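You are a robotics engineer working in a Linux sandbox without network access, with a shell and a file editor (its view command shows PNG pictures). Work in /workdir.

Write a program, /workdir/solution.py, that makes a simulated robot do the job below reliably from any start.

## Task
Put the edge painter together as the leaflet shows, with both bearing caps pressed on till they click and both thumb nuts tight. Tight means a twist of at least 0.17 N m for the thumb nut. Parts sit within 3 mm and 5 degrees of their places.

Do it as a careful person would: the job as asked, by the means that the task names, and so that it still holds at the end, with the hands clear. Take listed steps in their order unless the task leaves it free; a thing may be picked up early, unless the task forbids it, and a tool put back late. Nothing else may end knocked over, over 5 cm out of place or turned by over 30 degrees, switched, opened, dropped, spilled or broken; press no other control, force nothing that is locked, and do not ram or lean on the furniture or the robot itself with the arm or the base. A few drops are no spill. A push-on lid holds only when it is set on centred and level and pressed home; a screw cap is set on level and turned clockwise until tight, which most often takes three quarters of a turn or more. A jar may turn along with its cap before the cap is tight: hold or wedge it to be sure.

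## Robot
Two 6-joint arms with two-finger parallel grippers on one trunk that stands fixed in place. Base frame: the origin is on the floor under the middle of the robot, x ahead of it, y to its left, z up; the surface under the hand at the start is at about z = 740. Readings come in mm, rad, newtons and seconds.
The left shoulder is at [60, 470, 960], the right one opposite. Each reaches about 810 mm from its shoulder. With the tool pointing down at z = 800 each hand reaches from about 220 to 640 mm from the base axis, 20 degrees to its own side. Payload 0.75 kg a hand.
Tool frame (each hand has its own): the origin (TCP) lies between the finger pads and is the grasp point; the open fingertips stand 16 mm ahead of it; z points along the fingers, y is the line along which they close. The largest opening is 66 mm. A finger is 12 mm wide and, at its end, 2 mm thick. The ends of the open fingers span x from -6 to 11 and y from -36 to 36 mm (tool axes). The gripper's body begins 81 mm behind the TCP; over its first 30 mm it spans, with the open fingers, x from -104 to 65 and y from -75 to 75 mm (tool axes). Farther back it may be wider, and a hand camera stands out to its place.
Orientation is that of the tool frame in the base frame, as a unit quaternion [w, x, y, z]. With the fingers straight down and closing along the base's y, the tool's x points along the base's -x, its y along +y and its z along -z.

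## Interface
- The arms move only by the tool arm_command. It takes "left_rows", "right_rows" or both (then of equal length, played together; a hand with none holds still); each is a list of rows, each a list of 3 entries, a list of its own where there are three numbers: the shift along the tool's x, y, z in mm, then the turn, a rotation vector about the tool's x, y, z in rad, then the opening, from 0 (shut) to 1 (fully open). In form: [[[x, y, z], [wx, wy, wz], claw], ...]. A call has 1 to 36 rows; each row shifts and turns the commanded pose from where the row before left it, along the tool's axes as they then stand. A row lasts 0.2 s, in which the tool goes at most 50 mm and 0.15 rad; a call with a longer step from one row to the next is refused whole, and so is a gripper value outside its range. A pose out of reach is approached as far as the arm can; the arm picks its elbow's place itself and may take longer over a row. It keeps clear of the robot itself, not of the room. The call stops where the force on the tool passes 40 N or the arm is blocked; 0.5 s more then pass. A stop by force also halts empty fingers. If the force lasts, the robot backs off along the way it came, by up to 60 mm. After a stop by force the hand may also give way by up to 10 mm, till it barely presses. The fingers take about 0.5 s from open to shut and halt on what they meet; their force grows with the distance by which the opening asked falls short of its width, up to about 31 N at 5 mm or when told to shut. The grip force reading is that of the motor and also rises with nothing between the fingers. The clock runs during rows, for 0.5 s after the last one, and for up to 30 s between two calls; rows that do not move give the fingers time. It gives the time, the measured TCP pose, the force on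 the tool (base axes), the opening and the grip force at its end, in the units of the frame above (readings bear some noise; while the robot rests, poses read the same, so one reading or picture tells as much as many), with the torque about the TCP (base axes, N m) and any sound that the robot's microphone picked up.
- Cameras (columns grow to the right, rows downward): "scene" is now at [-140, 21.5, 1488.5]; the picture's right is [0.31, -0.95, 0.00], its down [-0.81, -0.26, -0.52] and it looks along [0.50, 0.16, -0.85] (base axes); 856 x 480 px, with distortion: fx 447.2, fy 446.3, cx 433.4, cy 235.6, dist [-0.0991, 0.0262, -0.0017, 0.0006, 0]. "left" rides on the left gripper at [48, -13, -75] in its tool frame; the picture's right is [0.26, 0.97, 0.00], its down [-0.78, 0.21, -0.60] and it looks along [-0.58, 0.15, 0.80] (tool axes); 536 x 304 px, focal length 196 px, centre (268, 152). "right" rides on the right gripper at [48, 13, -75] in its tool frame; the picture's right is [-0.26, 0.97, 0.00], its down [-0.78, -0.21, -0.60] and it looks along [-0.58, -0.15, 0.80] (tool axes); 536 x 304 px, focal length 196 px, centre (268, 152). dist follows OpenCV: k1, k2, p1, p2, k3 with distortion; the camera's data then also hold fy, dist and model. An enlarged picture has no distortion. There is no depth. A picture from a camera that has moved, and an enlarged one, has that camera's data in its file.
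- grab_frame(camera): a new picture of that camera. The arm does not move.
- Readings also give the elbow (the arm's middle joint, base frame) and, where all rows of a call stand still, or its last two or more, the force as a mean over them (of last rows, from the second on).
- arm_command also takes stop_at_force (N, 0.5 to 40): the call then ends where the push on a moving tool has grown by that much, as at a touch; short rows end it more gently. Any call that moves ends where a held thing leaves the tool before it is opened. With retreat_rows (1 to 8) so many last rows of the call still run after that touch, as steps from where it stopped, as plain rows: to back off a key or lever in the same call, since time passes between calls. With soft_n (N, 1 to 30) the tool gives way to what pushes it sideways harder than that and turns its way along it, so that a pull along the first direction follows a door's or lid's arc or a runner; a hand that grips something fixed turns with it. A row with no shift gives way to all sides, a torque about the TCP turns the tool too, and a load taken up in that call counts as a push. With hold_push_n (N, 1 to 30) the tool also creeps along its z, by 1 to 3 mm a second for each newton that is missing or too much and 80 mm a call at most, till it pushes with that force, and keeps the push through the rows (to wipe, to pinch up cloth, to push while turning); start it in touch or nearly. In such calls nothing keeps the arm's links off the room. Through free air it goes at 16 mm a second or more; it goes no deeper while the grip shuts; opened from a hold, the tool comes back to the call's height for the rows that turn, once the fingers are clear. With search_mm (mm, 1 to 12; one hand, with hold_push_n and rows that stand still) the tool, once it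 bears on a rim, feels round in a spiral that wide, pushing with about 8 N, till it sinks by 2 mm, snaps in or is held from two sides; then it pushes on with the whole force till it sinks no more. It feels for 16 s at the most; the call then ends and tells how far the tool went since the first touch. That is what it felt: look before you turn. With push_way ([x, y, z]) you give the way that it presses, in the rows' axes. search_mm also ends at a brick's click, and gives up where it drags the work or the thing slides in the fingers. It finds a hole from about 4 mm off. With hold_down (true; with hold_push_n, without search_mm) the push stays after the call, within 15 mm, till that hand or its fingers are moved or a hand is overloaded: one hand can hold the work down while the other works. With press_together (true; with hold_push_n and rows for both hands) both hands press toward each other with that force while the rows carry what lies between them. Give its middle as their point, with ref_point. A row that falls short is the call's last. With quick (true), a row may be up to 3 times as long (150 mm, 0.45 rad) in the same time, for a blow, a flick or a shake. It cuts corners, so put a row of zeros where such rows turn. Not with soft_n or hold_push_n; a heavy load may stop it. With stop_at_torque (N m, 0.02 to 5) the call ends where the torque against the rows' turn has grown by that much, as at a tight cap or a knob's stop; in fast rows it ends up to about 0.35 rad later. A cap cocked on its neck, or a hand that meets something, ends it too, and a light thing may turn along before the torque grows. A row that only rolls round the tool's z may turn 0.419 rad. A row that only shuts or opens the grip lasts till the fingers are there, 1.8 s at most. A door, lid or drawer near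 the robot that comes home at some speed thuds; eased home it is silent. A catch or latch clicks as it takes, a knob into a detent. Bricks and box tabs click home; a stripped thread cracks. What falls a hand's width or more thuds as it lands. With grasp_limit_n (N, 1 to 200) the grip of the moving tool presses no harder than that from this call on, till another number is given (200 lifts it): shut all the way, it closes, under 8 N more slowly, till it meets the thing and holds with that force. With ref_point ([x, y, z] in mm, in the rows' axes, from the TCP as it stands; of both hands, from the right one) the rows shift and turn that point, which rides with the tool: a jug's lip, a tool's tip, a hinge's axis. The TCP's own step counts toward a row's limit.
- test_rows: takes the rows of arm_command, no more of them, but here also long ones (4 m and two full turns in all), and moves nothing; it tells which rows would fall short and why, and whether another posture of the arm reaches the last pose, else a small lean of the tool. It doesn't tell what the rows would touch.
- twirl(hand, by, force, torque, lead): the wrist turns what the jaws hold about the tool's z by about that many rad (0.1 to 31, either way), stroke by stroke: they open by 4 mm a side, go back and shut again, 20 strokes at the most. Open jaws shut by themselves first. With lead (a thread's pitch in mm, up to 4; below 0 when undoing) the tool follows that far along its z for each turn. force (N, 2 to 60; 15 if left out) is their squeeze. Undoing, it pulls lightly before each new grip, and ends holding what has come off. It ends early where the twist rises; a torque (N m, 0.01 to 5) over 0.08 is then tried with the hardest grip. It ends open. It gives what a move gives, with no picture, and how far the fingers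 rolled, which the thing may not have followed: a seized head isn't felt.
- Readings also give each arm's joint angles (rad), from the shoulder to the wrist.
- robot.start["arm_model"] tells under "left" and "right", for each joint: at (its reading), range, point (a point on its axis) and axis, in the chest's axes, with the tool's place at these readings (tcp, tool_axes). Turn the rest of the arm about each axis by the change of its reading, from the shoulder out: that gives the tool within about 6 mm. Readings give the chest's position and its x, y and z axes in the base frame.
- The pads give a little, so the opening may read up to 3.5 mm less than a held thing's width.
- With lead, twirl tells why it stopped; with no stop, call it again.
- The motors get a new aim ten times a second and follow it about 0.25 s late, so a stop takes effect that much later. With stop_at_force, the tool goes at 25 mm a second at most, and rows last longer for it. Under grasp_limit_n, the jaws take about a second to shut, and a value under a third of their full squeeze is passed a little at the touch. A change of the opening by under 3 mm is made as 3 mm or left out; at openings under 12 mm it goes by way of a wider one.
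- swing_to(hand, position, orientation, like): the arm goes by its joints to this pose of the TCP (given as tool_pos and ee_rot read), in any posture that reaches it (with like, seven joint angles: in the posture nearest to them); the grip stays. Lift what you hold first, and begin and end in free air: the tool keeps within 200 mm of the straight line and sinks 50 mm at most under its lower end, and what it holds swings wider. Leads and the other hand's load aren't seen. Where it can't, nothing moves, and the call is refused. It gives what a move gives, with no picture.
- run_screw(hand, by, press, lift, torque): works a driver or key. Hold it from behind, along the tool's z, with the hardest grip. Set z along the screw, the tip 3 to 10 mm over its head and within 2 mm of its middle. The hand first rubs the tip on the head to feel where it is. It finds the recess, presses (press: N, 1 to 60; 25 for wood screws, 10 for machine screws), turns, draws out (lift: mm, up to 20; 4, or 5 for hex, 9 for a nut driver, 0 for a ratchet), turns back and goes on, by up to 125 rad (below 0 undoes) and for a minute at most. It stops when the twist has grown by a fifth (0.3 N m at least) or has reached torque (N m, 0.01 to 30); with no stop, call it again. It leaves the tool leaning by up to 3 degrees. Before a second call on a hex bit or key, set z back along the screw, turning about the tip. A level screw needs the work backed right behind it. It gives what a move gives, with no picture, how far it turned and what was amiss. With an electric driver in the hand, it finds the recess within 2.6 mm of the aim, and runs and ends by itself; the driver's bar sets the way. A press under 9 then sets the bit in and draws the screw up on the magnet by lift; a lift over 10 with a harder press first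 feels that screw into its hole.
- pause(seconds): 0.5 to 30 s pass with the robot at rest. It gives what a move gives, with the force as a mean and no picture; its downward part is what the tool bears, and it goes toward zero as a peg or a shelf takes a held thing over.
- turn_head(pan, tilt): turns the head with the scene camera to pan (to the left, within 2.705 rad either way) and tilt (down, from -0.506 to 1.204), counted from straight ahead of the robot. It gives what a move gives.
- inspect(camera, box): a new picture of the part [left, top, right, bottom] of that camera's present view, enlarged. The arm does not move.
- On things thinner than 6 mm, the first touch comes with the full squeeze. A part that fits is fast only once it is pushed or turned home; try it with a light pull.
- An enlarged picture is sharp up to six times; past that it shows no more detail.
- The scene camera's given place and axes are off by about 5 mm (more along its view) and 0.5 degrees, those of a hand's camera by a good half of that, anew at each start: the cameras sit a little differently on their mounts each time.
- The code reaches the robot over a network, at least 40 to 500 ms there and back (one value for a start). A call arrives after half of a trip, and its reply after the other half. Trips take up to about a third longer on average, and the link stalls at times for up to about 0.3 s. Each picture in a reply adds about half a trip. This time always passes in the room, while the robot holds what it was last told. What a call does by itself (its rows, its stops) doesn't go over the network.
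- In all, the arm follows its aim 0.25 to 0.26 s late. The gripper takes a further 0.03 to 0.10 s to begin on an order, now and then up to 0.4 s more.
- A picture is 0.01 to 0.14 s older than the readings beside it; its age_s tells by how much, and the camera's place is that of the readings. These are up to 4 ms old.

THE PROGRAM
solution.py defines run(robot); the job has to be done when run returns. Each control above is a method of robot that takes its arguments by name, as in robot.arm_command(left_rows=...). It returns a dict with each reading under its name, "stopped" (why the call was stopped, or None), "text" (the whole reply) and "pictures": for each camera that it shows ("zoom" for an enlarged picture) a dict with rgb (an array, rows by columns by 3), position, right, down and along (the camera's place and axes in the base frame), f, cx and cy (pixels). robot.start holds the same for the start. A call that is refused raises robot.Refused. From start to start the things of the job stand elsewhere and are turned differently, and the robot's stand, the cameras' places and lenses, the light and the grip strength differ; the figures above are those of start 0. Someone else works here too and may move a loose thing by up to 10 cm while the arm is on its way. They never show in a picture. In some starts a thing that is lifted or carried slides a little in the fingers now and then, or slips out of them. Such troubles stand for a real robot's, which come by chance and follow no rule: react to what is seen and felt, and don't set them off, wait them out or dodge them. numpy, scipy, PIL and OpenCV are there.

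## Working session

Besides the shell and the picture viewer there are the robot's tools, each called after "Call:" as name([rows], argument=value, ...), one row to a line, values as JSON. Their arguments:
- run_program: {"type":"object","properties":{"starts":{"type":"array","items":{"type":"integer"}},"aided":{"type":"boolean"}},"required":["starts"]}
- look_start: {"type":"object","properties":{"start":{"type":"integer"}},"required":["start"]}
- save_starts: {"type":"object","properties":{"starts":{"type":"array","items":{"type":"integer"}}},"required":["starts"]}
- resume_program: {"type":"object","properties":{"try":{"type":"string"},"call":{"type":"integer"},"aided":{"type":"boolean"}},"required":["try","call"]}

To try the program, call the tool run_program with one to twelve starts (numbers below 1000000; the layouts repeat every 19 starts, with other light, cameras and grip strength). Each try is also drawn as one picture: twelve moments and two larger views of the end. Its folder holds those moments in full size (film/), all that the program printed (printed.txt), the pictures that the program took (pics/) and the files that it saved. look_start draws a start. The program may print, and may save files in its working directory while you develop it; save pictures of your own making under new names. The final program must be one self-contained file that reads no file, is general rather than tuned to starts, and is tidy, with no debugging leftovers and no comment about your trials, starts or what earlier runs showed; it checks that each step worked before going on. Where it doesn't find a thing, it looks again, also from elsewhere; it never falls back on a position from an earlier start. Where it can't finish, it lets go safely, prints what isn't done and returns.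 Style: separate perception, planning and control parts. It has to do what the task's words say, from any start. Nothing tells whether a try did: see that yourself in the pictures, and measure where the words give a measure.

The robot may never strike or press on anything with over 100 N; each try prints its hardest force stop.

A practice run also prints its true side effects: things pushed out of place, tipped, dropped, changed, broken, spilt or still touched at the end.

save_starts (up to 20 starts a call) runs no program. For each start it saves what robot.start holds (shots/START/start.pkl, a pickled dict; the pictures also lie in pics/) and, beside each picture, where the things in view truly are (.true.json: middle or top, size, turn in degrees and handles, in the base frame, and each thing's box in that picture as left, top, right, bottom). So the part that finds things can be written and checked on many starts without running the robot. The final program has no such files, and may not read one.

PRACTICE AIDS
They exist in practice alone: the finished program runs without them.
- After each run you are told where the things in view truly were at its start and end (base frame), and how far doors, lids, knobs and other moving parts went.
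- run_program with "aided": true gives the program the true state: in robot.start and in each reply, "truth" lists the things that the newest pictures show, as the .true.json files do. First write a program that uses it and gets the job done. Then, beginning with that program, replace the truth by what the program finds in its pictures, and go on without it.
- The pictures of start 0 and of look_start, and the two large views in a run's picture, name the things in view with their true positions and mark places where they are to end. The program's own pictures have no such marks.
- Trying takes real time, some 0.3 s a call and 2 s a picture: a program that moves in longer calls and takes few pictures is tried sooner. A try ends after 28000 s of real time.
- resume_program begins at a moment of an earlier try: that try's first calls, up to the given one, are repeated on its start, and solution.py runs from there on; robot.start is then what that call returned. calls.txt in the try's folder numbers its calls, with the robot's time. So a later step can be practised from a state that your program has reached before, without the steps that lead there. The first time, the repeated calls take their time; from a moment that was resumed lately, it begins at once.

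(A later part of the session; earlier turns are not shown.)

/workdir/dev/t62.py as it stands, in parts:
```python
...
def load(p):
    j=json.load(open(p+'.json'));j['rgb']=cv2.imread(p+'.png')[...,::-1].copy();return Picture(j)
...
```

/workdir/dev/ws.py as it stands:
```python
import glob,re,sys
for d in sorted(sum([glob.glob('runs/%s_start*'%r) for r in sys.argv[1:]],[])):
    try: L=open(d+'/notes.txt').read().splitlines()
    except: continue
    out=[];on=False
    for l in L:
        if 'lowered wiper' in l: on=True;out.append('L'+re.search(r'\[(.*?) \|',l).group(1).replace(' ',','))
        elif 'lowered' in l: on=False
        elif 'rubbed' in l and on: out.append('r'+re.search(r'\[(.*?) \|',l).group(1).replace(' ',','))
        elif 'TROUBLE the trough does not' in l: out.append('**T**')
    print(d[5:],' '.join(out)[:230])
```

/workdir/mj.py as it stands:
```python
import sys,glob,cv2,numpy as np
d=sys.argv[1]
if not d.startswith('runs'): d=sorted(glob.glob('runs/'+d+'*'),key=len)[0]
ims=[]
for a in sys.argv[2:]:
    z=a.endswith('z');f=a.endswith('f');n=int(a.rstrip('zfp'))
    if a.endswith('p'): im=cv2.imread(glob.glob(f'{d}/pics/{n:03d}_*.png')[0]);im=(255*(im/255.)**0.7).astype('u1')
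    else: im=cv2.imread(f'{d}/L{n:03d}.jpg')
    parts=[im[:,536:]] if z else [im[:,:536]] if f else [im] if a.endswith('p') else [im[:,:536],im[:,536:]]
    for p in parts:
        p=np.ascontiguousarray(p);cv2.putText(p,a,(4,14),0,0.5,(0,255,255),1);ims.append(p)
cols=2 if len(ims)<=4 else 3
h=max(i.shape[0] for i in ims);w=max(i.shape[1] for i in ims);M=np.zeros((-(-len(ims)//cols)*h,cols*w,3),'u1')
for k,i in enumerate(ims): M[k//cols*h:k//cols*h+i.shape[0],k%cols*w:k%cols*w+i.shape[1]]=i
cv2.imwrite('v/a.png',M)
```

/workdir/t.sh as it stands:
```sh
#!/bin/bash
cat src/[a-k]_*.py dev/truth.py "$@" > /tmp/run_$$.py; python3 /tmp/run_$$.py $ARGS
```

Call:
run_program(starts=[145,146,147,148,149,150,151,163,162,182,181,152], aided=true)

```text
start 145: the program ran to its end; ended at 1007 s after 750 calls; force stops 0; side effects: none; picture: runs/050_start145/film.png
truly, at the start (base frame, mm): edge painter frame middle [399.0, 100.0, 772.0], turned -96.0 degrees; paint trough middle [512.0, 227.0, 751.0], turned 41.0 degrees; paint roller middle [282.0, 171.0, 764.0], turned -95.0 degrees; paint wiper middle [535.0, 336.0, 751.0], turned 10.0 degrees; guide deck middle [450.0, -184.0, 748.0], turned 158.0 degrees; bearing cap middle [485.0, 7.0, 745.0], turned 76.0 degrees; bearing cap middle [379.0, -13.0, 745.0], turned 14.0 degrees; thumb nut middle [295.0, -127.0, 747.0], turned 117.0 degrees; thumb nut middle [523.0, 74.0, 747.0], turned -128.0 degrees; case lid middle [390.0, -350.0, 767.0], turned 0.0 degrees; roller cradle middle [282.0, 171.0, 754.0], turned -95.0 degrees; oval turn lock middle [395.0, 395.0, 749.0], turned -90.0 degrees; knurled handle nut middle [320.0, 410.0, 748.0], turned -90.0 degrees; name card frame middle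 [480.0, 400.0, 744.0], turned -90.0 degrees; knurled handle nut middle [265.0, 410.0, 748.0], turned -90.0 degrees; strap keeper middle [385.0, 475.0, 744.0], turned -90.0 degrees
truly, at the end (base frame, mm): edge painter frame middle [398.0, 101.0, 772.0], turned -101.0 degrees; paint trough middle [397.0, 102.0, 763.0], turned -101.0 degrees; paint roller middle [397.0, 101.0, 779.0], turned -101.0 degrees; paint wiper middle [402.0, 127.0, 775.0], turned 79.0 degrees; guide deck middle [398.0, 101.0, 798.0], turned -101.0 degrees; bearing cap middle [375.0, 106.0, 792.0], turned 80.0 degrees; bearing cap middle [421.0, 97.0, 792.0], turned 79.0 degrees; thumb nut middle [413.0, 35.0, 800.0], turned -170.0 degrees; thumb nut middle [382.0, 167.0, 800.0], turned -30.0 degrees; rivet cap middle [320.0, 471.0, 745.0], turned -90.0 degrees; rivet cap middle [320.0, 523.0, 745.0], turned -90.0 degrees; knurled handle nut middle [320.0, 410.0, 748.0], turned -90.0 degrees; strap keeper middle [385.0, 475.0, 744.0], turned -90.0 degrees; rivet cap middle [265.0, 471.0, 745.0], turned -90.0 degrees; rivet cap middle [265.0, 523.0, 745.0], turned -90.0 degrees; knurled handle nut middle [265.0, 410.0, 748.0], turned -90.0 degrees
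The edge painter is put together.
calls 750 clock 1007 real 771

start 146: the program ran to its end; ended at 1380 s after 920 calls; force stops 0; side effects: none; picture: runs/050_start146/film.png
truly, at the start (base frame, mm): edge painter frame middle [518.0, 57.0, 772.0], turned -174.0 degrees; paint trough middle [354.0, -5.0, 751.0], turned -143.0 degrees; paint roller middle [458.0, 185.0, 764.0], turned -111.0 degrees; paint wiper middle [459.0, 323.0, 751.0], turned -102.0 degrees; guide deck middle [550.0, -88.0, 748.0], turned -15.0 degrees; bearing cap middle [525.0, -213.0, 745.0], turned -82.0 degrees; bearing cap middle [360.0, 149.0, 745.0], turned -124.0 degrees; thumb nut middle [420.0, -64.0, 747.0], turned -161.0 degrees; thumb nut middle [382.0, -148.0, 747.0], turned 126.0 degrees; roller cradle middle [458.0, 184.0, 754.0], turned -111.0 degrees; case lid middle [440.0, -350.0, 767.0], turned 0.0 degrees; knurled handle nut middle [370.0, 410.0, 748.0], turned -90.0 degrees; knurled handle nut middle [315.0, 410.0, 748.0], turned -90.0 degrees; oval turn lock middle [445.0, 395.0, 749.0], turned -90.0 degrees; name card frame middle [530.0, 400.0, 744.0], turned -90.0 degrees; rivet cap middle [370.0, 471.0, 745.0], turned -90.0 degrees
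truly, at the end (base frame, mm): edge painter frame middle [369.0, 45.0, 772.0], turned -176.0 degrees; paint trough middle [369.0, 44.0, 763.0], turned -176.0 degrees; paint roller middle [369.0, 45.0, 779.0], turned -176.0 degrees; paint wiper middle [343.0, 43.0, 775.0], turned -176.0 degrees; guide deck middle [369.0, 45.0, 798.0], turned 4.0 degrees; bearing cap middle [371.0, 21.0, 792.0], turned -176.0 degrees; bearing cap middle [368.0, 68.0, 792.0], turned 4.0 degrees; thumb nut middle [309.0, 12.0, 800.0], turned 165.0 degrees; thumb nut middle [429.0, 77.0, 800.0], turned 150.0 degrees; rivet cap middle [315.0, 471.0, 745.0], turned -90.0 degrees; rivet cap middle [370.0, 471.0, 745.0], turned -90.0 degrees; knurled handle nut middle [315.0, 410.0, 748.0], turned -90.0 degrees; rivet cap middle [315.0, 523.0, 745.0], turned -90.0 degrees; knurled handle nut middle [370.0, 410.0, 748.0], turned -90.0 degrees; short divider middle [322.0, -590.0, 762.0], turned -90.0 degrees; rivet cap middle [370.0, 523.0, 745.0], turned -90.0 degrees
The edge painter is put together.
calls 920 clock 1380 real 889

start 147: the program ran to its end; ended at 1141 s after 860 calls; force stops 0; side effects: none; picture: runs/050_start147/film.png
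truly, at the start (base frame, mm): edge painter frame middle [480.0, 20.0, 772.0], turned -90.0 degrees; paint trough middle [558.0, 152.0, 751.0], turned -86.0 degrees; paint roller middle [446.0, 174.0, 764.0], turned -87.0 degrees; paint wiper middle [555.0, 52.0, 751.0], turned 161.0 degrees; guide deck middle [481.0, -226.0, 748.0], turned -100.0 degrees; bearing cap middle [332.0, 37.0, 745.0], turned -55.0 degrees; bearing cap middle [347.0, -150.0, 745.0], turned -35.0 degrees; thumb nut middle [376.0, 35.0, 747.0], turned 68.0 degrees; thumb nut middle [369.0, -62.0, 747.0], turned -178.0 degrees; case lid middle [440.0, -400.0, 767.0], turned 0.0 degrees; roller cradle middle [446.0, 174.0, 754.0], turned -87.0 degrees; knurled handle nut middle [315.0, 360.0, 748.0], turned -90.0 degrees; knurled handle nut middle [370.0, 360.0, 748.0], turned -90.0 degrees; oval turn lock middle [445.0, 345.0, 749.0], turned -90.0 degrees
truly, at the end (base frame, mm): edge painter frame middle [344.0, 11.0, 772.0], turned -87.0 degrees; paint trough middle [344.0, 11.0, 763.0], turned -87.0 degrees; paint roller middle [344.0, 11.0, 779.0], turned -87.0 degrees; paint wiper middle [342.0, 38.0, 775.0], turned 93.0 degrees; guide deck middle [344.0, 10.0, 798.0], turned 93.0 degrees; bearing cap middle [321.0, 10.0, 792.0], turned 93.0 degrees; bearing cap middle [368.0, 13.0, 792.0], turned 94.0 degrees; thumb nut middle [313.0, 71.0, 800.0], turned 89.0 degrees; thumb nut middle [376.0, -49.0, 800.0], turned -154.0 degrees; rivet cap middle [315.0, 473.0, 745.0], turned -90.0 degrees; rivet cap middle [370.0, 473.0, 745.0], turned -90.0 degrees; rivet cap middle [315.0, 525.0, 745.0], turned -90.0 degrees; rivet cap middle [315.0, 421.0, 745.0], turned -90.0 degrees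; case lid middle [440.0, -400.0, 767.0], turned 0.0 degrees; rivet cap middle [370.0, 525.0, 745.0], turned -90.0 degrees; rivet cap middle [370.0, 421.0, 745.0], turned -90.0 degrees
Trouble: the thumb nut is not where it was
The edge painter is put together.
calls 860 clock 1141 real 846

start 148: the program ran to its end; ended at 1234 s after 856 calls; force stops 0; side effects: none; picture: runs/050_start148/film.png
truly, at the start (base frame, mm): edge painter frame middle [469.0, 10.0, 772.0], turned 102.0 degrees; paint trough middle [613.0, 170.0, 751.0], turned -100.0 degrees; paint roller middle [404.0, 163.0, 764.0], turned -102.0 degrees; paint wiper middle [328.0, 80.0, 751.0], turned 110.0 degrees; guide deck middle [479.0, -154.0, 748.0], turned 6.0 degrees; bearing cap middle [610.0, 34.0, 745.0], turned 68.0 degrees; bearing cap middle [481.0, 230.0, 745.0], turned -42.0 degrees; thumb nut middle [366.0, -127.0, 747.0], turned -1.0 degrees; thumb nut middle [490.0, -251.0, 747.0], turned 25.0 degrees; roller cradle middle [404.0, 162.0, 754.0], turned -102.0 degrees; knurled handle nut middle [365.0, 360.0, 748.0], turned -90.0 degrees; case lid middle [490.0, -400.0, 767.0], turned 0.0 degrees; knurled handle nut middle [420.0, 360.0, 748.0], turned -90.0 degrees; oval turn lock middle [495.0, 345.0, 749.0], turned -90.0 degrees; rivet cap middle [365.0, 421.0, 745.0], turned -90.0 degrees; rivet cap middle [420.0, 421.0, 745.0], turned -90.0 degrees
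truly, at the end (base frame, mm): edge painter frame middle [386.0, 28.0, 772.0], turned 90.0 degrees; paint trough middle [385.0, 28.0, 763.0], turned -90.0 degrees; paint roller middle [385.0, 28.0, 779.0], turned -90.0 degrees; paint wiper middle [385.0, 54.0, 775.0], turned 90.0 degrees; guide deck middle [386.0, 28.0, 798.0], turned 90.0 degrees; bearing cap middle [362.0, 28.0, 792.0], turned -90.0 degrees; bearing cap middle [409.0, 28.0, 792.0], turned 90.0 degrees; thumb nut middle [413.0, -34.0, 800.0], turned 69.0 degrees; thumb nut middle [358.0, 90.0, 800.0], turned 132.0 degrees; rivet cap middle [365.0, 473.0, 745.0], turned -90.0 degrees; rivet cap middle [365.0, 421.0, 745.0], turned -90.0 degrees; rivet cap middle [365.0, 525.0, 745.0], turned -90.0 degrees; rivet cap middle [420.0, 473.0, 745.0], turned -90.0 degrees; rivet cap middle [420.0, 421.0, 745.0], turned -90.0 degrees; knurled handle nut middle [365.0, 360.0, 748.0], turned -90.0 degrees; rivet cap middle [420.0, 525.0, 745.0], turned -90.0 degrees
The edge painter is put together.
calls 856 clock 1234 real 852

start 149: the program ran to its end; ended at 1009 s after 787 calls; force stops 0; side effects: none; picture: runs/050_start149/film.png
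truly, at the start (base frame, mm): edge painter frame middle [423.0, 136.0, 772.0], turned -87.0 degrees; paint trough middle [316.0, 179.0, 751.0], turned -20.0 degrees; paint roller middle [282.0, 273.0, 764.0], turned -65.0 degrees; paint wiper middle [474.0, 360.0, 751.0], turned 124.0 degrees; guide deck middle [518.0, -78.0, 748.0], turned -85.0 degrees; bearing cap middle [343.0, -10.0, 745.0], turned 152.0 degrees; bearing cap middle [400.0, -172.0, 745.0], turned -21.0 degrees; thumb nut middle [526.0, 88.0, 747.0], turned -46.0 degrees; thumb nut middle [372.0, -81.0, 747.0], turned -78.0 degrees; roller cradle middle [282.0, 273.0, 754.0], turned -65.0 degrees; case lid middle [390.0, -300.0, 767.0], turned 0.0 degrees; oval turn lock middle [395.0, 445.0, 749.0], turned -90.0 degrees; knurled handle nut middle [320.0, 460.0, 748.0], turned -90.0 degrees; knurled handle nut middle [265.0, 460.0, 748.0], turned -90.0 degrees; edge painter leaflet middle [714.0, 128.0, 873.0], turned -100.0 degrees; name card frame middle [480.0, 450.0, 744.0], turned -90.0 degrees
truly, at the end (base frame, mm): edge painter frame middle [425.0, 137.0, 772.0], turned -91.0 degrees; paint trough middle [426.0, 136.0, 763.0], turned -91.0 degrees; paint roller middle [425.0, 137.0, 779.0], turned 89.0 degrees; paint wiper middle [426.0, 162.0, 775.0], turned 89.0 degrees; guide deck middle [425.0, 137.0, 798.0], turned -91.0 degrees; bearing cap middle [449.0, 137.0, 793.0], turned 90.0 degrees; bearing cap middle [402.0, 137.0, 792.0], turned 89.0 degrees; thumb nut middle [452.0, 74.0, 800.0], turned -32.0 degrees; thumb nut middle [398.0, 199.0, 800.0], turned 14.0 degrees; long divider middle [336.0, -540.0, 762.0], turned -90.0 degrees; short divider middle [304.0, -540.0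, 762.0], turned -90.0 degrees; knurled handle nut middle [320.0, 460.0, 748.0], turned -90.0 degrees; short divider middle [272.0, -540.0, 762.0], turned -90.0 degrees; rivet cap middle [320.0, 521.0, 745.0], turned -90.0 degrees; knurled handle nut middle [265.0, 460.0, 748.0], turned -90.0 degrees; short divider middle [240.0, -540.0, 762.0], turned -90.0 degrees
The edge painter is put together.
calls 787 clock 1009 real 750

start 150: the program ran to its end; ended at 1269 s after 851 calls; force stops 0; side effects: none; picture: runs/050_start150/film.png
truly, at the start (base frame, mm): edge painter frame middle [503.0, 55.0, 772.0], turned -79.0 degrees; paint trough middle [515.0, 365.0, 751.0], turned 2.0 degrees; paint roller middle [559.0, 236.0, 764.0], turned -123.0 degrees; paint wiper middle [449.0, 178.0, 751.0], turned 149.0 degrees; guide deck middle [573.0, -121.0, 748.0], turned 3.0 degrees; bearing cap middle [333.0, 245.0, 745.0], turned 66.0 degrees; bearing cap middle [344.0, -97.0, 745.0], turned -39.0 degrees; thumb nut middle [400.0, 160.0, 747.0], turned 32.0 degrees; thumb nut middle [464.0, -98.0, 747.0], turned 44.0 degrees; roller cradle middle [559.0, 236.0, 754.0], turned -123.0 degrees; knurled handle nut middle [365.0, 460.0, 748.0], turned -90.0 degrees; case lid middle [490.0, -300.0, 767.0], turned 0.0 degrees; knurled handle nut middle [420.0, 460.0, 748.0], turned -90.0 degrees
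truly, at the end (base frame, mm): edge painter frame middle [381.0, 32.0, 772.0], turned -92.0 degrees; paint trough middle [381.0, 32.0, 763.0], turned -93.0 degrees; paint roller middle [381.0, 32.0, 779.0], turned 87.0 degrees; guide deck middle [381.0, 31.0, 798.0], turned 88.0 degrees; bearing cap middle [358.0, 33.0, 792.0], turned -92.0 degrees; thumb nut middle [356.0, 95.0, 800.0], turned 83.0 degrees; thumb nut middle [406.0, -31.0, 800.0], turned 111.0 degrees; short divider middle [340.0, -540.0, 762.0], turned -90.0 degrees; short divider middle [372.0, -540.0, 762.0], turned -90.0 degrees; short divider middle [404.0, -540.0, 762.0], turned -90.0 degrees; knurled handle nut middle [365.0, 460.0, 748.0], turned -90.0 degrees; long divider middle [436.0, -540.0, 762.0], turned -90.0 degrees; rivet cap middle [365.0, 521.0, 745.0], turned -90.0 degrees; knurled handle nut middle [420.0, 460.0, 748.0], turned -90.0 degrees; divider holder middle [388.0, -540.0, 749.0], turned -90.0 degrees; rivet cap middle [420.0, 521.0, 745.0], turned -90.0 degrees
Trouble: the trough is not where it was
The edge painter is put together.
calls 851 clock 1269 real 861

start 151: the program ran to its end; ended at 1562 s after 872 calls; force stops 0; side effects: none; picture: runs/050_start151/film.png
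truly, at the start (base frame, mm): edge painter frame middle [480.0, 20.0, 772.0], turned -90.0 degrees; paint trough middle [565.0, 60.0, 751.0], turned 104.0 degrees; paint roller middle [371.0, 94.0, 764.0], turned -112.0 degrees; paint wiper middle [278.0, -224.0, 751.0], turned -5.0 degrees; guide deck middle [522.0, -214.0, 748.0], turned 80.0 degrees; bearing cap middle [332.0, 24.0, 745.0], turned -176.0 degrees; bearing cap middle [454.0, 195.0, 745.0], turned -85.0 degrees; thumb nut middle [521.0, 191.0, 747.0], turned -135.0 degrees; thumb nut middle [332.0, -133.0, 747.0], turned 69.0 degrees; roller cradle middle [371.0, 94.0, 754.0], turned -112.0 degrees; case lid middle [440.0, -400.0, 767.0], turned 0.0 degrees; knurled handle nut middle [315.0, 360.0, 748.0], turned -90.0 degrees; knurled handle nut middle [370.0, 360.0, 748.0], turned -90.0 degrees; oval turn lock middle [445.0, 345.0, 749.0], turned -90.0 degrees; rivet cap middle [315.0, 421.0, 745.0], turned -90.0 degrees; rivet cap middle [370.0, 421.0, 745.0], turned -90.0 degrees
truly, at the end (base frame, mm): edge painter frame middle [405.0, -28.0, 772.0], turned -116.0 degrees; paint trough middle [406.0, -28.0, 763.0], turned 64.0 degrees; paint roller middle [405.0, -28.0, 779.0], turned 64.0 degrees; paint wiper middle [394.0, -52.0, 775.0], turned 64.0 degrees; guide deck middle [405.0, -28.0, 798.0], turned 64.0 degrees; bearing cap middle [426.0, -38.0, 793.0], turned -116.0 degrees; bearing cap middle [384.0, -18.0, 792.0], turned -116.0 degrees; thumb nut middle [408.0, 40.0, 800.0], turned -70.0 degrees; thumb nut middle [403.0, -96.0, 800.0], turned 77.0 degrees; rivet cap middle [315.0, 473.0, 745.0], turned -90.0 degrees; rivet cap middle [370.0, 473.0, 745.0], turned -90.0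 degrees; rivet cap middle [315.0, 421.0, 745.0], turned -90.0 degrees; rivet cap middle [370.0, 421.0, 745.0], turned -90.0 degrees; rivet cap middle [315.0, 525.0, 745.0], turned -90.0 degrees; rivet cap middle [370.0, 525.0, 745.0], turned -90.0 degrees; case lid middle [440.0, -400.0, 767.0], turned 0.0 degrees
The edge painter is put together.
calls 872 clock 1562 real 921

start 163: the program ran to its end; ended at 1522 s after 928 calls; force stops 0; side effects: none; picture: runs/050_start163/film.png
truly, at the start (base frame, mm): edge painter frame middle [550.0, 158.0, 772.0], turned -81.0 degrees; paint trough middle [573.0, 302.0, 751.0], turned 65.0 degrees; paint roller middle [432.0, 162.0, 764.0], turned -96.0 degrees; paint wiper middle [559.0, 25.0, 751.0], turned 176.0 degrees; guide deck middle [401.0, -48.0, 748.0], turned 4.0 degrees; bearing cap middle [415.0, 84.0, 745.0], turned -115.0 degrees; bearing cap middle [334.0, 251.0, 745.0], turned -141.0 degrees; thumb nut middle [493.0, -177.0, 747.0], turned -160.0 degrees; thumb nut middle [333.0, -130.0, 747.0], turned 44.0 degrees; knurled handle nut middle [370.0, 410.0, 748.0], turned -90.0 degrees; knurled handle nut middle [315.0, 410.0, 748.0], turned -90.0 degrees; roller cradle middle [432.0, 162.0, 754.0], turned -96.0 degrees; oval turn lock middle [445.0, 395.0, 749.0], turned -90.0 degrees; rivet cap middle [370.0, 471.0, 745.0], turned -90.0 degrees; rivet cap middle [315.0, 471.0, 745.0], turned -90.0 degrees; strap keeper middle [435.0, 475.0, 744.0], turned -90.0 degrees
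truly, at the end (base frame, mm): edge painter frame middle [507.0, 237.0, 772.0], turned -34.0 degrees; paint trough middle [508.0, 237.0, 763.0], turned 146.0 degrees; paint roller middle [508.0, 237.0, 779.0], turned -34.0 degrees; paint wiper middle [487.0, 252.0, 775.0], turned -34.0 degrees; guide deck middle [508.0, 238.0, 798.0], turned -34.0 degrees; bearing cap middle [494.0, 218.0, 792.0], turned 146.0 degrees; bearing cap middle [521.0, 257.0, 792.0], turned 145.0 degrees; thumb nut middle [440.0, 249.0, 800.0], turned -76.0 degrees; thumb nut middle [575.0, 226.0, 800.0], turned 143.0 degrees; rivet cap middle [315.0, 471.0, 745.0], turned -90.0 degrees; rivet cap middle [370.0, 471.0, 745.0], turned -90.0 degrees; knurled handle nut middle [315.0, 410.0, 748.0], turned -90.0 degrees; rivet cap middle [315.0, 523.0, 745.0], turned -90.0 degrees; knurled handle nut middle [370.0, 410.0, 748.0], turned -90.0 degrees; rivet cap middle [370.0, 523.0, 745.0], turned -90.0 degrees; short divider middle [322.0, -590.0, 762.0], turned -90.0 degrees
The edge painter is put together.
calls 928 clock 1521 real 947

start 162: the program ran to its end; ended at 1187 s after 860 calls; force stops 0; side effects: none; picture: runs/050_start162/film.png
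truly, at the start (base frame, mm): edge painter frame middle [515.0, 9.0, 772.0], turned 16.0 degrees; paint trough middle [443.0, 175.0, 751.0], turned -28.0 degrees; paint roller middle [289.0, 130.0, 764.0], turned -98.0 degrees; paint wiper middle [312.0, -109.0, 751.0], turned 130.0 degrees; guide deck middle [477.0, -131.0, 748.0], turned -15.0 degrees; bearing cap middle [331.0, 55.0, 745.0], turned -32.0 degrees; bearing cap middle [282.0, -189.0, 745.0], turned -32.0 degrees; thumb nut middle [504.0, -243.0, 747.0], turned 131.0 degrees; thumb nut middle [373.0, -34.0, 747.0], turned -72.0 degrees; roller cradle middle [289.0, 130.0, 754.0], turned -98.0 degrees; case lid middle [440.0, -400.0, 767.0], turned 0.0 degrees; knurled handle nut middle [315.0, 360.0, 748.0], turned -90.0 degrees; knurled handle nut middle [370.0, 360.0, 748.0], turned -90.0 degrees; oval turn lock middle [445.0, 345.0, 749.0], turned -90.0 degrees; rivet cap middle [315.0, 421.0, 745.0], turned -90.0 degrees; rivet cap middle [370.0, 421.0, 745.0], turned -90.0 degrees
truly, at the end (base frame, mm): edge painter frame middle [365.0, 6.0, 772.0], turned 16.0 degrees; paint trough middle [364.0, 6.0, 763.0], turned -165.0 degrees; paint roller middle [365.0, 6.0, 779.0], turned 16.0 degrees; paint wiper middle [339.0, 0.0, 775.0], turned 15.0 degrees; guide deck middle [365.0, 7.0, 798.0], turned 16.0 degrees; bearing cap middle [358.0, 29.0, 792.0], turned 16.0 degrees; bearing cap middle [371.0, -16.0, 793.0], turned -164.0 degrees; thumb nut middle [417.0, 50.0, 800.0], turned 84.0 degrees; thumb nut middle [313.0, -37.0, 800.0], turned -132.0 degrees; rivet cap middle [315.0, 473.0, 745.0], turned -90.0 degrees; rivet cap middle [370.0, 473.0, 745.0], turned -90.0 degrees;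 rivet cap middle [315.0, 525.0, 745.0], turned -90.0 degrees; rivet cap middle [315.0, 421.0, 745.0], turned -90.0 degrees; rivet cap middle [370.0, 525.0, 745.0], turned -90.0 degrees; rivet cap middle [370.0, 421.0, 745.0], turned -90.0 degrees; case lid middle [440.0, -400.0, 767.0], turned 0.0 degrees
The edge painter is put together.
calls 860 clock 1187 real 867

start 182: the program ran to its end; ended at 1370 s after 908 calls; force stops 0; side effects: none; picture: runs/050_start182/film.png
truly, at the start (base frame, mm): edge painter frame middle [550.0, 158.0, 772.0], turned -81.0 degrees; paint trough middle [573.0, 302.0, 751.0], turned 65.0 degrees; paint roller middle [432.0, 162.0, 764.0], turned -96.0 degrees; paint wiper middle [559.0, 25.0, 751.0], turned 176.0 degrees; guide deck middle [401.0, -48.0, 748.0], turned 4.0 degrees; bearing cap middle [415.0, 84.0, 745.0], turned -115.0 degrees; bearing cap middle [334.0, 251.0, 745.0], turned -141.0 degrees; thumb nut middle [493.0, -177.0, 747.0], turned -160.0 degrees; thumb nut middle [333.0, -130.0, 747.0], turned 44.0 degrees; knurled handle nut middle [370.0, 410.0, 748.0], turned -90.0 degrees; knurled handle nut middle [315.0, 410.0, 748.0], turned -90.0 degrees; oval turn lock middle [445.0, 395.0, 749.0], turned -90.0 degrees; rivet cap middle [370.0, 471.0, 745.0], turned -90.0 degrees; roller cradle middle [432.0, 162.0, 754.0], turned -96.0 degrees; rivet cap middle [315.0, 471.0, 745.0], turned -90.0 degrees; strap keeper middle [435.0, 475.0, 744.0], turned -90.0 degrees
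truly, at the end (base frame, mm): edge painter frame middle [531.0, 226.0, 772.0], turned -26.0 degrees; paint trough middle [530.0, 227.0, 763.0], turned 154.0 degrees; paint roller middle [531.0, 227.0, 779.0], turned -26.0 degrees; guide deck middle [531.0, 226.0, 798.0], turned -26.0 degrees; bearing cap middle [520.0, 205.0, 793.0], turned 154.0 degrees; bearing cap middle [541.0, 248.0, 792.0], turned 152.0 degrees; thumb nut middle [599.0, 224.0, 800.0], turned -75.0 degrees; thumb nut middle [463.0, 229.0, 800.0], turned 147.0 degrees; rivet cap middle [315.0, 471.0, 745.0], turned -90.0 degrees; rivet cap middle [370.0, 471.0, 745.0], turned -90.0 degrees; knurled handle nut middle [315.0, 410.0, 748.0], turned -90.0 degrees; rivet cap middle [315.0, 523.0, 745.0], turned -90.0 degrees; knurled handle nut middle [370.0, 410.0, 748.0], turned -90.0 degrees; short divider middle [322.0, -590.0, 762.0], turned -90.0 degrees; rivet cap middle [370.0, 523.0, 745.0], turned -90.0 degrees; short divider middle [354.0, -590.0, 762.0], turned -90.0 degrees
Trouble: the thumb nut slipped out of the fingers
The edge painter is put together.
calls 908 clock 1370 real 906

start 181: the program ran to its end; ended at 1378 s after 1009 calls; force stops 0; side effects: none; picture: runs/050_start181/film.png
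truly, at the start (base frame, mm): edge painter frame middle [515.0, 9.0, 772.0], turned 16.0 degrees; paint trough middle [443.0, 175.0, 751.0], turned -28.0 degrees; paint roller middle [289.0, 130.0, 764.0], turned -98.0 degrees; paint wiper middle [312.0, -109.0, 751.0], turned 130.0 degrees; guide deck middle [477.0, -131.0, 748.0], turned -15.0 degrees; bearing cap middle [331.0, 55.0, 745.0], turned -32.0 degrees; bearing cap middle [282.0, -189.0, 745.0], turned -32.0 degrees; thumb nut middle [504.0, -243.0, 747.0], turned 131.0 degrees; thumb nut middle [373.0, -34.0, 747.0], turned -72.0 degrees; roller cradle middle [289.0, 130.0, 754.0], turned -98.0 degrees; knurled handle nut middle [315.0, 360.0, 748.0], turned -90.0 degrees; knurled handle nut middle [370.0, 360.0, 748.0], turned -90.0 degrees; oval turn lock middle [445.0, 345.0, 749.0], turned -90.0 degrees; rivet cap middle [315.0, 421.0, 745.0], turned -90.0 degrees; rivet cap middle [370.0, 421.0, 745.0], turned -90.0 degrees; name card frame middle [530.0, 350.0, 744.0], turned -90.0 degrees
truly, at the end (base frame, mm): edge painter frame middle [368.0, -6.0, 772.0], turned 21.0 degrees; paint trough middle [368.0, -6.0, 763.0], turned -159.0 degrees; paint roller middle [368.0, -6.0, 779.0], turned 21.0 degrees; guide deck middle [368.0, -7.0, 798.0], turned 22.0 degrees; bearing cap middle [359.0, 16.0, 792.0], turned 21.0 degrees; bearing cap middle [376.0, -28.0, 792.0], turned -159.0 degrees; thumb nut middle [415.0, 43.0, 800.0], turned 83.0 degrees; thumb nut middle [320.0, -55.0, 800.0], turned -111.0 degrees; rivet cap middle [315.0, 473.0, 745.0], turned -90.0 degrees; rivet cap middle [370.0, 473.0, 745.0], turned -90.0 degrees; rivet cap middle [315.0, 525.0, 745.0], turned -90.0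 degrees; rivet cap middle [315.0, 421.0, 745.0], turned -90.0 degrees; rivet cap middle [370.0, 525.0, 745.0], turned -90.0 degrees; rivet cap middle [370.0, 421.0, 745.0], turned -90.0 degrees; case lid middle [440.0, -400.0, 767.0], turned 0.0 degrees; strap keeper middle [435.0, 505.0, 744.0], turned -90.0 degrees
Trouble: the fingers missed the thumb nut on its stud
Trouble: the fingers missed the thumb nut on its stud
The edge painter is put together.
calls 1009 clock 1378 real 960

start 152: the program ran to its end; ended at 1100 s after 835 calls; force stops 0; side effects: none; picture: runs/050_start152/film.png
truly, at the start (base frame, mm): edge painter frame middle [414.0, 89.0, 772.0], turned -171.0 degrees; paint trough middle [440.0, 307.0, 751.0], turned 124.0 degrees; paint roller middle [354.0, 273.0, 764.0], turned -74.0 degrees; paint wiper middle [287.0, 116.0, 751.0], turned 105.0 degrees; guide deck middle [456.0, -90.0, 748.0], turned -3.0 degrees; bearing cap middle [444.0, -234.0, 745.0], turned 29.0 degrees; bearing cap middle [236.0, 118.0, 745.0], turned -75.0 degrees; thumb nut middle [507.0, -7.0, 747.0], turned -14.0 degrees; thumb nut middle [347.0, -186.0, 747.0], turned -154.0 degrees; roller cradle middle [354.0, 272.0, 754.0], turned -74.0 degrees; oval turn lock middle [395.0, 395.0, 749.0], turned -90.0 degrees; knurled handle nut middle [320.0, 410.0, 748.0], turned -90.0 degrees; name card frame middle [480.0, 400.0, 744.0], turned -90.0 degrees; knurled handle nut middle [265.0, 410.0, 748.0], turned -90.0 degrees; strap keeper middle [385.0, 475.0, 744.0], turned -90.0 degrees; rivet cap middle [320.0, 471.0, 745.0], turned -90.0 degrees
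truly, at the end (base frame, mm): edge painter frame middle [413.0, 89.0, 772.0], turned -169.0 degrees; paint trough middle [412.0, 89.0, 763.0], turned -169.0 degrees; paint roller middle [413.0, 90.0, 779.0], turned -169.0 degrees; paint wiper middle [387.0, 84.0, 775.0], turned 11.0 degrees; guide deck middle [412.0, 89.0, 798.0], turned 11.0 degrees; bearing cap middle [408.0, 112.0, 793.0], turned 11.0 degrees; bearing cap middle [417.0, 66.0, 793.0], turned -169.0 degrees; thumb nut middle [358.0, 50.0, 800.0], turned -3.0 degrees; thumb nut middle [468.0, 129.0, 800.0], turned -147.0 degrees; rivet cap middle [320.0, 471.0, 745.0], turned -90.0 degrees; knurled handle nut middle [320.0, 410.0, 748.0], turned -90.0 degrees; rivet cap middle [320.0, 523.0, 745.0], turned -90.0 degrees; strap keeper middle [385.0, 475.0, 744.0], turned -90.0 degrees; rivet cap middle [265.0, 471.0, 745.0], turned -90.0 degrees; long divider middle [336.0, -590.0, 762.0], turned -90.0 degrees; knurled handle nut middle [265.0, 410.0, 748.0], turned -90.0 degrees
The edge painter is put together.
calls 835 clock 1100 real 815
```

```bash
cd /workdir; python3 chk.py 050; python3 dev/ws.py 050; grep -B9 "missed the thumb nut on" runs/050_start181/notes.txt | grep -v "measured\|look" | cut -c1-150
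```

```text
050_start145 parts 8 worst mm 1.4 turn 1 tilt 0 | heard {'snap': 2} | firmed ['F', 'F', 'T'] | troubles 0
050_start146 parts 8 worst mm 1.0 turn 0 tilt 0 | heard {'snap': 2} | firmed ['T', 'T'] | troubles 0
050_start147 parts 8 worst mm 1.0 turn 1 tilt 0 | heard {'snap': 2} | firmed ['F', 'F', 'F', 'T'] | troubles 1
050_start148 parts 8 worst mm 1.1 turn 1 tilt 0 | heard {'snap': 2} | firmed ['T', 'T'] | troubles 0
050_start149 parts 8 worst mm 1.6 turn 1 tilt 0 | heard {'snap': 2} | firmed ['T', 'T'] | troubles 0
050_start150 parts 8 worst mm 1.0 turn 1 tilt 0 | heard {'snap': 2} | firmed ['T', 'T'] | troubles 1
050_start151 parts 8 worst mm 1.1 turn 0 tilt 0 | heard {'snap': 2} | firmed ['T', 'T'] | troubles 0
050_start152 parts 8 worst mm 1.1 turn 0 tilt 0 | heard {'snap': 2} | firmed ['T', 'T'] | troubles 0
050_start162 parts 8 worst mm 1.4 turn 1 tilt 0 | heard {'snap': 2} | firmed ['T', 'T'] | troubles 0
050_start163 parts 8 worst mm 2.0 turn 1 tilt 0 | heard {'snap': 2} | firmed ['T', 'T'] | troubles 0
050_start181 parts 8 worst mm 1.1 turn 1 tilt 0 | heard {'snap': 2} | firmed ['T', 'F', 'F', 'F'] | troubles 2
050_start182 parts 8 worst mm 1.4 turn 2 tilt 0 | heard {'snap': 3, 'pop': 1} | firmed ['T', 'T'] | troubles 1
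050_start145 L-1.0,1.2,-3.5 L-0.7,1.0,-0.5
050_start146 L0.8,-1.9,1.1 r-0.9,0.4,-3.5 L0.3,-1.4,1.0
050_start147 L0.5,0.2,-0.7 r-0.7,0.2,-2.8 L0.6,-1.2,0.4
050_start148 L-0.4,-0.0,-1.2 r-0.8,-0.0,-6.6 L-0.8,0.4,-0.8
050_start149 L0.8,-1.0,-0.1 r-1.1,1.9,-4.7 L0.5,-0.3,-0.1
050_start150 L-0.9,0.5,-7.1 L-1.3,0.8,-0.1
050_start151 L0.2,1.7,-0.8 r-0.2,-0.1,-3.2 L-0.1,-0.1,0.2
050_start152 L-0.6,0.7,-5.5 L-0.4,0.5,-0.2
050_start162 L-1.4,-0.1,-5.1 L-1.8,-0.5,-0.1
050_start163 L1.2,0.7,-0.3 r2.5,-0.5,-0.6 L1.9,-0.6,-0.7 r1.6,-0.5,-0.9 L-0.7,0.8,-4.6 L-0.2,1.0,-0.5
050_start181 L-0.8,-0.3,-4.5 L0.4,1.6,-0.2
050_start182 L-1.4,0.9,-6.9 L-0.8,0.7,0.0
824   shut 20.50 24.70
824   yaw ([370.0, -8.0], 19.0, [94.0, 228.0])
825 stroke 3.29 False -0.67 20.50
830 seated thumb nut [0.1 0.2 0.0 | 1.2 0.5 0.3] 0.77 320
831 lined up 1 0.95 -2.08
832 at nut [0.0 -0.2 -2.9 | 0.4 0.3 -0.7] 0.50 [3.3 -3.0 -1.8 | 0.1 0.1 -0.2]
833   shut 28.60 24.70
833 TROUBLE the fingers missed the thumb nut on its stud
--
920 lined up 2 0.93 5.22
921 lined up 0 0.53 4.64
923 settled [-0.6 -0.3 -2.3 | 0.3 0.3 0.9]
925 lined up 0 0.50 1.87
927 settled [-0.2 0.4 -2.5 | -0.2 0.1 0.2]
931 lined up 2 0.93 -0.20
933 settled [-0.6 2.7 -4.2 | -0.6 -0.1 0.4]
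934 at nut [-0.4 2.6 -4.3 | -0.7 -0.2 0.6] 0.71 [3.6 -0.1 2.1 | -0.1 0.9 1.1]
935   shut 28.90 25.40
935 TROUBLE the fingers missed the thumb nut on its stud
```

```bash
cd /workdir && grep -n "snap\|'pop'\|STATE\|pressing\|pressed\|TROUBLE" runs/050_start182/notes.txt | cut -c1-150 | sed -n 8,50p; n=$(grep -n "'pop'" runs/050_start182/notes.txt | cut -d: -f1); sed -n "$((n-14)),$((n+12))p" runs/050_start182/notes.txt | grep -v measured | cut -c1-150
```

```text
272:306 STATE insert
284:319 EXTRA arm_command None {'heard': 'snap'}
294:331 pressing 14 [0.5 -0.3 2.5 | 0.0 0.3 0.1] True
295:332 pressing 20 [0.7 -0.5 2.4 | 0.0 0.3 0.2] True
296:333 pressed True [0.7 -0.5 2.1 | 0.1 0.2 0.2]
301:337 STATE bearing cap
346:407 STATE insert
367:433 pressing 14 [0.8 -1.4 2.3 | -0.2 -0.1 -0.3] False
368:434 EXTRA arm_command None {'heard': 'snap'}
369:434 pressed True [0.6 -1.3 1.2 | -0.1 -0.0 -0.2]
374:438 STATE deck
384:458 STATE insert
398:480 STATE thumb nut
428:531 TROUBLE the thumb nut slipped out of the fingers
429:534 STATE thumb nut
440:553 STATE insert
453:569 STATE screw
546:689 STATE thumb nut
576:736 STATE insert
590:754 STATE screw
650:832 EXTRA arm_command None {'heard': 'pop'}
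675:865 STATE bearing cap
684:880 pressing 14 [0.7 -0.4 2.6 | -0.0 -0.2 0.1] True
685:881 pressing 20 [0.9 -0.4 2.5 | 0.1 -0.1 0.2] True
686:882 pressed True [0.8 -0.3 2.4 | 0.2 -0.1 0.4]
691:886 STATE bearing cap
701:901 pressing 14 [0.7 -0.7 1.9 | -0.0 -0.1 0.0] True
702:902 EXTRA arm_command None {'heard': 'snap'}
703:902 pressed True [1.0 -0.6 1.0 | -0.1 -0.3 0.2]
815 lined up 1 0.92 -0.77
816 at nut [0.8 -0.8 -1.6 | 0.1 0.1 -0.8] 2.05 [1.8 -2.2 4.3 | 0.5 0.8 -0.1]
817   shut 20.40 33.20
817   yaw ([507.0, 238.0], -21.0, [278.0, 173.0])
818 stroke 5.30 False -2.66 20.40
823 look left [-0.1 0.1 0.0 | 0.0 -0.0 0.0] sup 0.73 n 1480 fr80 cr81 0.8s
823 seated thumb nut [-0.5 -0.4 0.1 | -0.2 -1.4 -0.0] 0.77 298
825 lined up 2 0.35 -2.04
826 at nut [-0.2 -0.5 -2.9 | 0.5 0.7 -0.8] 1.27 [1.3 -1.5 0.5 | 0.5 0.4 -0.4]
827   shut 20.40 32.80
827   yaw ([507.0, 239.0], -21.0, [338.0, 173.0])
829 stroke 4.82 True -1.52 20.40
832 EXTRA arm_command None {'heard': 'pop'}
834 look left [-0.1 -0.0 -0.1 | 0.1 0.0 0.3] sup 0.49 n 1489 fr27 cr73 3.3s
834 sought frame [24.9 -12.8 0.1 | 0.0 -0.2 -5.2] 0.28 0.70 608
834 seated thumb nut [-0.2 -0.9 -0.7 | 0.0 -0.6 0.0] 0.78 166
837 lined up 1 0.35 16.85
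839 lined up 0 0.25 -2.73
846 lined up 5 0.99 7.42
848 settled [0.6 0.2 -1.7 | -0.1 -0.8 0.9]
849 at nut [0.7 0.1 -2.3 | -0.1 -0.8 1.2] 0.61 [-21.0 26.3 -3.7 | 1.8 1.3 0.3]
850   shut 20.70 32.50
850   yaw ([531.0, 226.0], -26.0, [329.0, 173.0])
```

```bash
cd /workdir && ARGS="050_start182 824 835" ./t.sh dev/lg.py | cut -c1-220; cat dev/lg.py | head -20; python3 - <<'EOF'
import pickle
log=pickle.load(open('/workdir/runs/050_start182/log.pkl','rb'))
for n,name,k,r in log:
    if 827<=n<=833:
        print(n,name,len(k.get('left_rows',[])),r.get('stopped'),r.get('left_joint angles'),r.get('left_finger_gap'),r.get('left_wrist_torque'))
EOF
python3 mj.py 050_start182 823 834
```

```text
824 arm_c 1242.6  572.8 242.1 809.7 |e  -2.4  0.5-13.3 |lag    1  24  -2   1  -3 -20 |F   2.1 -1.0  0.6 |T   0.03  0.05 -0.01 |g 31.4 
825 arm_c 1243.5  571.5 241.6 809.6 |e  -4.3  4.2-21.3 |lag   -5  37   1   3   1 -22 |F   2.5 -1.2 -0.8 |T   0.03  0.01 -0.01 |g 31.4 
826 arm_c 1244.5  571.8 241.1 808.8 |e  -4.4  2.2-18.7 |lag   -0  31   4   0  -3 -13 |F   3.8 -1.6  0.2 |T   0.06  0.10  0.04 |g 31.4 
827 arm_c 1245.8  572.7 242.1 808.7 |e  -3.5  3.2-18.8 |lag   -3  31   4   0  -5 -23 |F   3.5 -1.4  0.6 |T   0.08 -0.15  0.00 |g 20.4 
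828 arm_c 1254.0  572.8 240.5 808.5 |e  -2.9  4.2-19.0 |lag   -3  42 -16  -5  14 641 |F  -3.6  1.2  2.6 |T  -0.20 -0.16 -0.02 |g 20.4 stopped in row 30 (left hand): the torque grew by the amount
829 swing 1255.0  572.6 240.5 808.7 |e  -4.9  2.8-17.8 |lag   -1  29   5   2   1  -4 |F  -2.5  0.9 -0.6 |T  -0.22 -0.35 -0.06 |g 20.4 
830 arm_c 1255.9  572.6 240.5 808.7 |e  -4.8  2.9-17.9 |lag   -2  30   4   2   1  -8 |F  -2.2  1.1 -1.1 |T  -0.21 -0.28 -0.05 |g 20.4 
831 arm_c 1257.2  572.1 240.6 807.0 |e  -5.3  3.0-19.6 |lag   -2  30  10   2  -5  -2 |F   2.5 -1.3 -1.4 |T   0.05  0.10 -0.02 |g 31.4 
832 arm_c 1260.4  574.8 250.2 807.5 |e  -2.6 12.6-19.1 |lag  -14  30   8 -12   4 -12 |F  -3.6  5.4  0.3 |T  -0.01 -0.04 -0.09 |g 31.1 
835 arm_c 1265.2  575.7 250.8 806.0 |e  -1.1  4.0 -9.8 |lag   -5  11  12  -3 -12  -6 |F   4.2 -0.4  4.9 |T  -0.09  0.04  0.06 |g 31.1 
d=sorted(__import__('glob').glob('runs/'+sys.argv[1]+'*'),key=len)[0];lo,hi=int(sys.argv[2]),int(sys.argv[3])
def q2R(q): return Rotation.from_quat([q[1],q[2],q[3],q[0]]).as_matrix()
cmd={};f=lambda v,s=1,p='%6.1f':''.join(p%x for x in np.asarray(v)*s)
for n,name,k,r in pickle.load(open(d+'/log.pkl','rb')):
    moved=[]
    if name=='swing_to': cmd[k['hand']]=pose(k['position'],q2R(k['orientation']));moved=[k['hand']]
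    elif name=='arm_command':
        for h in ('left','right'):
            if h+'_rows' in k:
                for s,w,c in k[h+'_rows']: cmd[h]=cmd.get(h,np.eye(4))@pose(s,rot(w))
                moved.append(h)
    elif 'hand' in k: moved=[k['hand']]
    for h in moved:
        if lo<=n<=hi:
            L=Linkage(h);T=pose(r[h+'_tool_pos'],q2R(r[h+'_ee_rot']));q=L.joints(T);qc=L.joints(cmd[h])
            print(n,name[:5],'%5.1f'%r['clock'],f(T[:3,3]),'|e',f(T[:3,3]-cmd[h][:3,3],1,'%5.1f'),'|lag',f(q-qc,1000,'%4.0f'),'|F',f(r.get(h+'_mean force',r[h+'_contact_force']),1,'%5.1f'),'|T',f(r[h+'_wrist_torque'],1,'%6.2f'),'|g',r[h+'_finger_gap'],(r['stopped'] or '')[:60])
827 arm_command 2 None [0.421, 0.909, 0.0, 0.962, -0.007, 1.265, 2.627] 20.4 [0.08, -0.15, 0.0]
828 arm_command 33 stopped in row 30 (left hand): the torque grew by the amount asked; the commanded pose is now the measured one [0.426, 0.925, 0.0, 0.932, -0.012, 1.292, -1.524] 20.4 [-0.2, -0.16, -0.02]
829 swing_to 0 None [0.426, 0.925, 0.0, 0.932, -0.012, 1.292, -1.518] 20.4 [-0.22, -0.35, -0.06]
830 arm_command 1 None [0.426, 0.925, 0.0, 0.932, -0.012, 1.293, -1.518] 20.4 [-0.21, -0.28, -0.05]
831 arm_command 2 None [0.426, 0.925, 0.0, 0.937, -0.014, 1.286, -1.511] 31.4 [0.05, 0.1, -0.02]
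832 arm_command 12 None [0.412, 0.923, 0.0, 0.939, -0.024, 1.293, 2.635] 31.1 [-0.01, -0.04, -0.09]
833 grab_frame 0 None None None None
```

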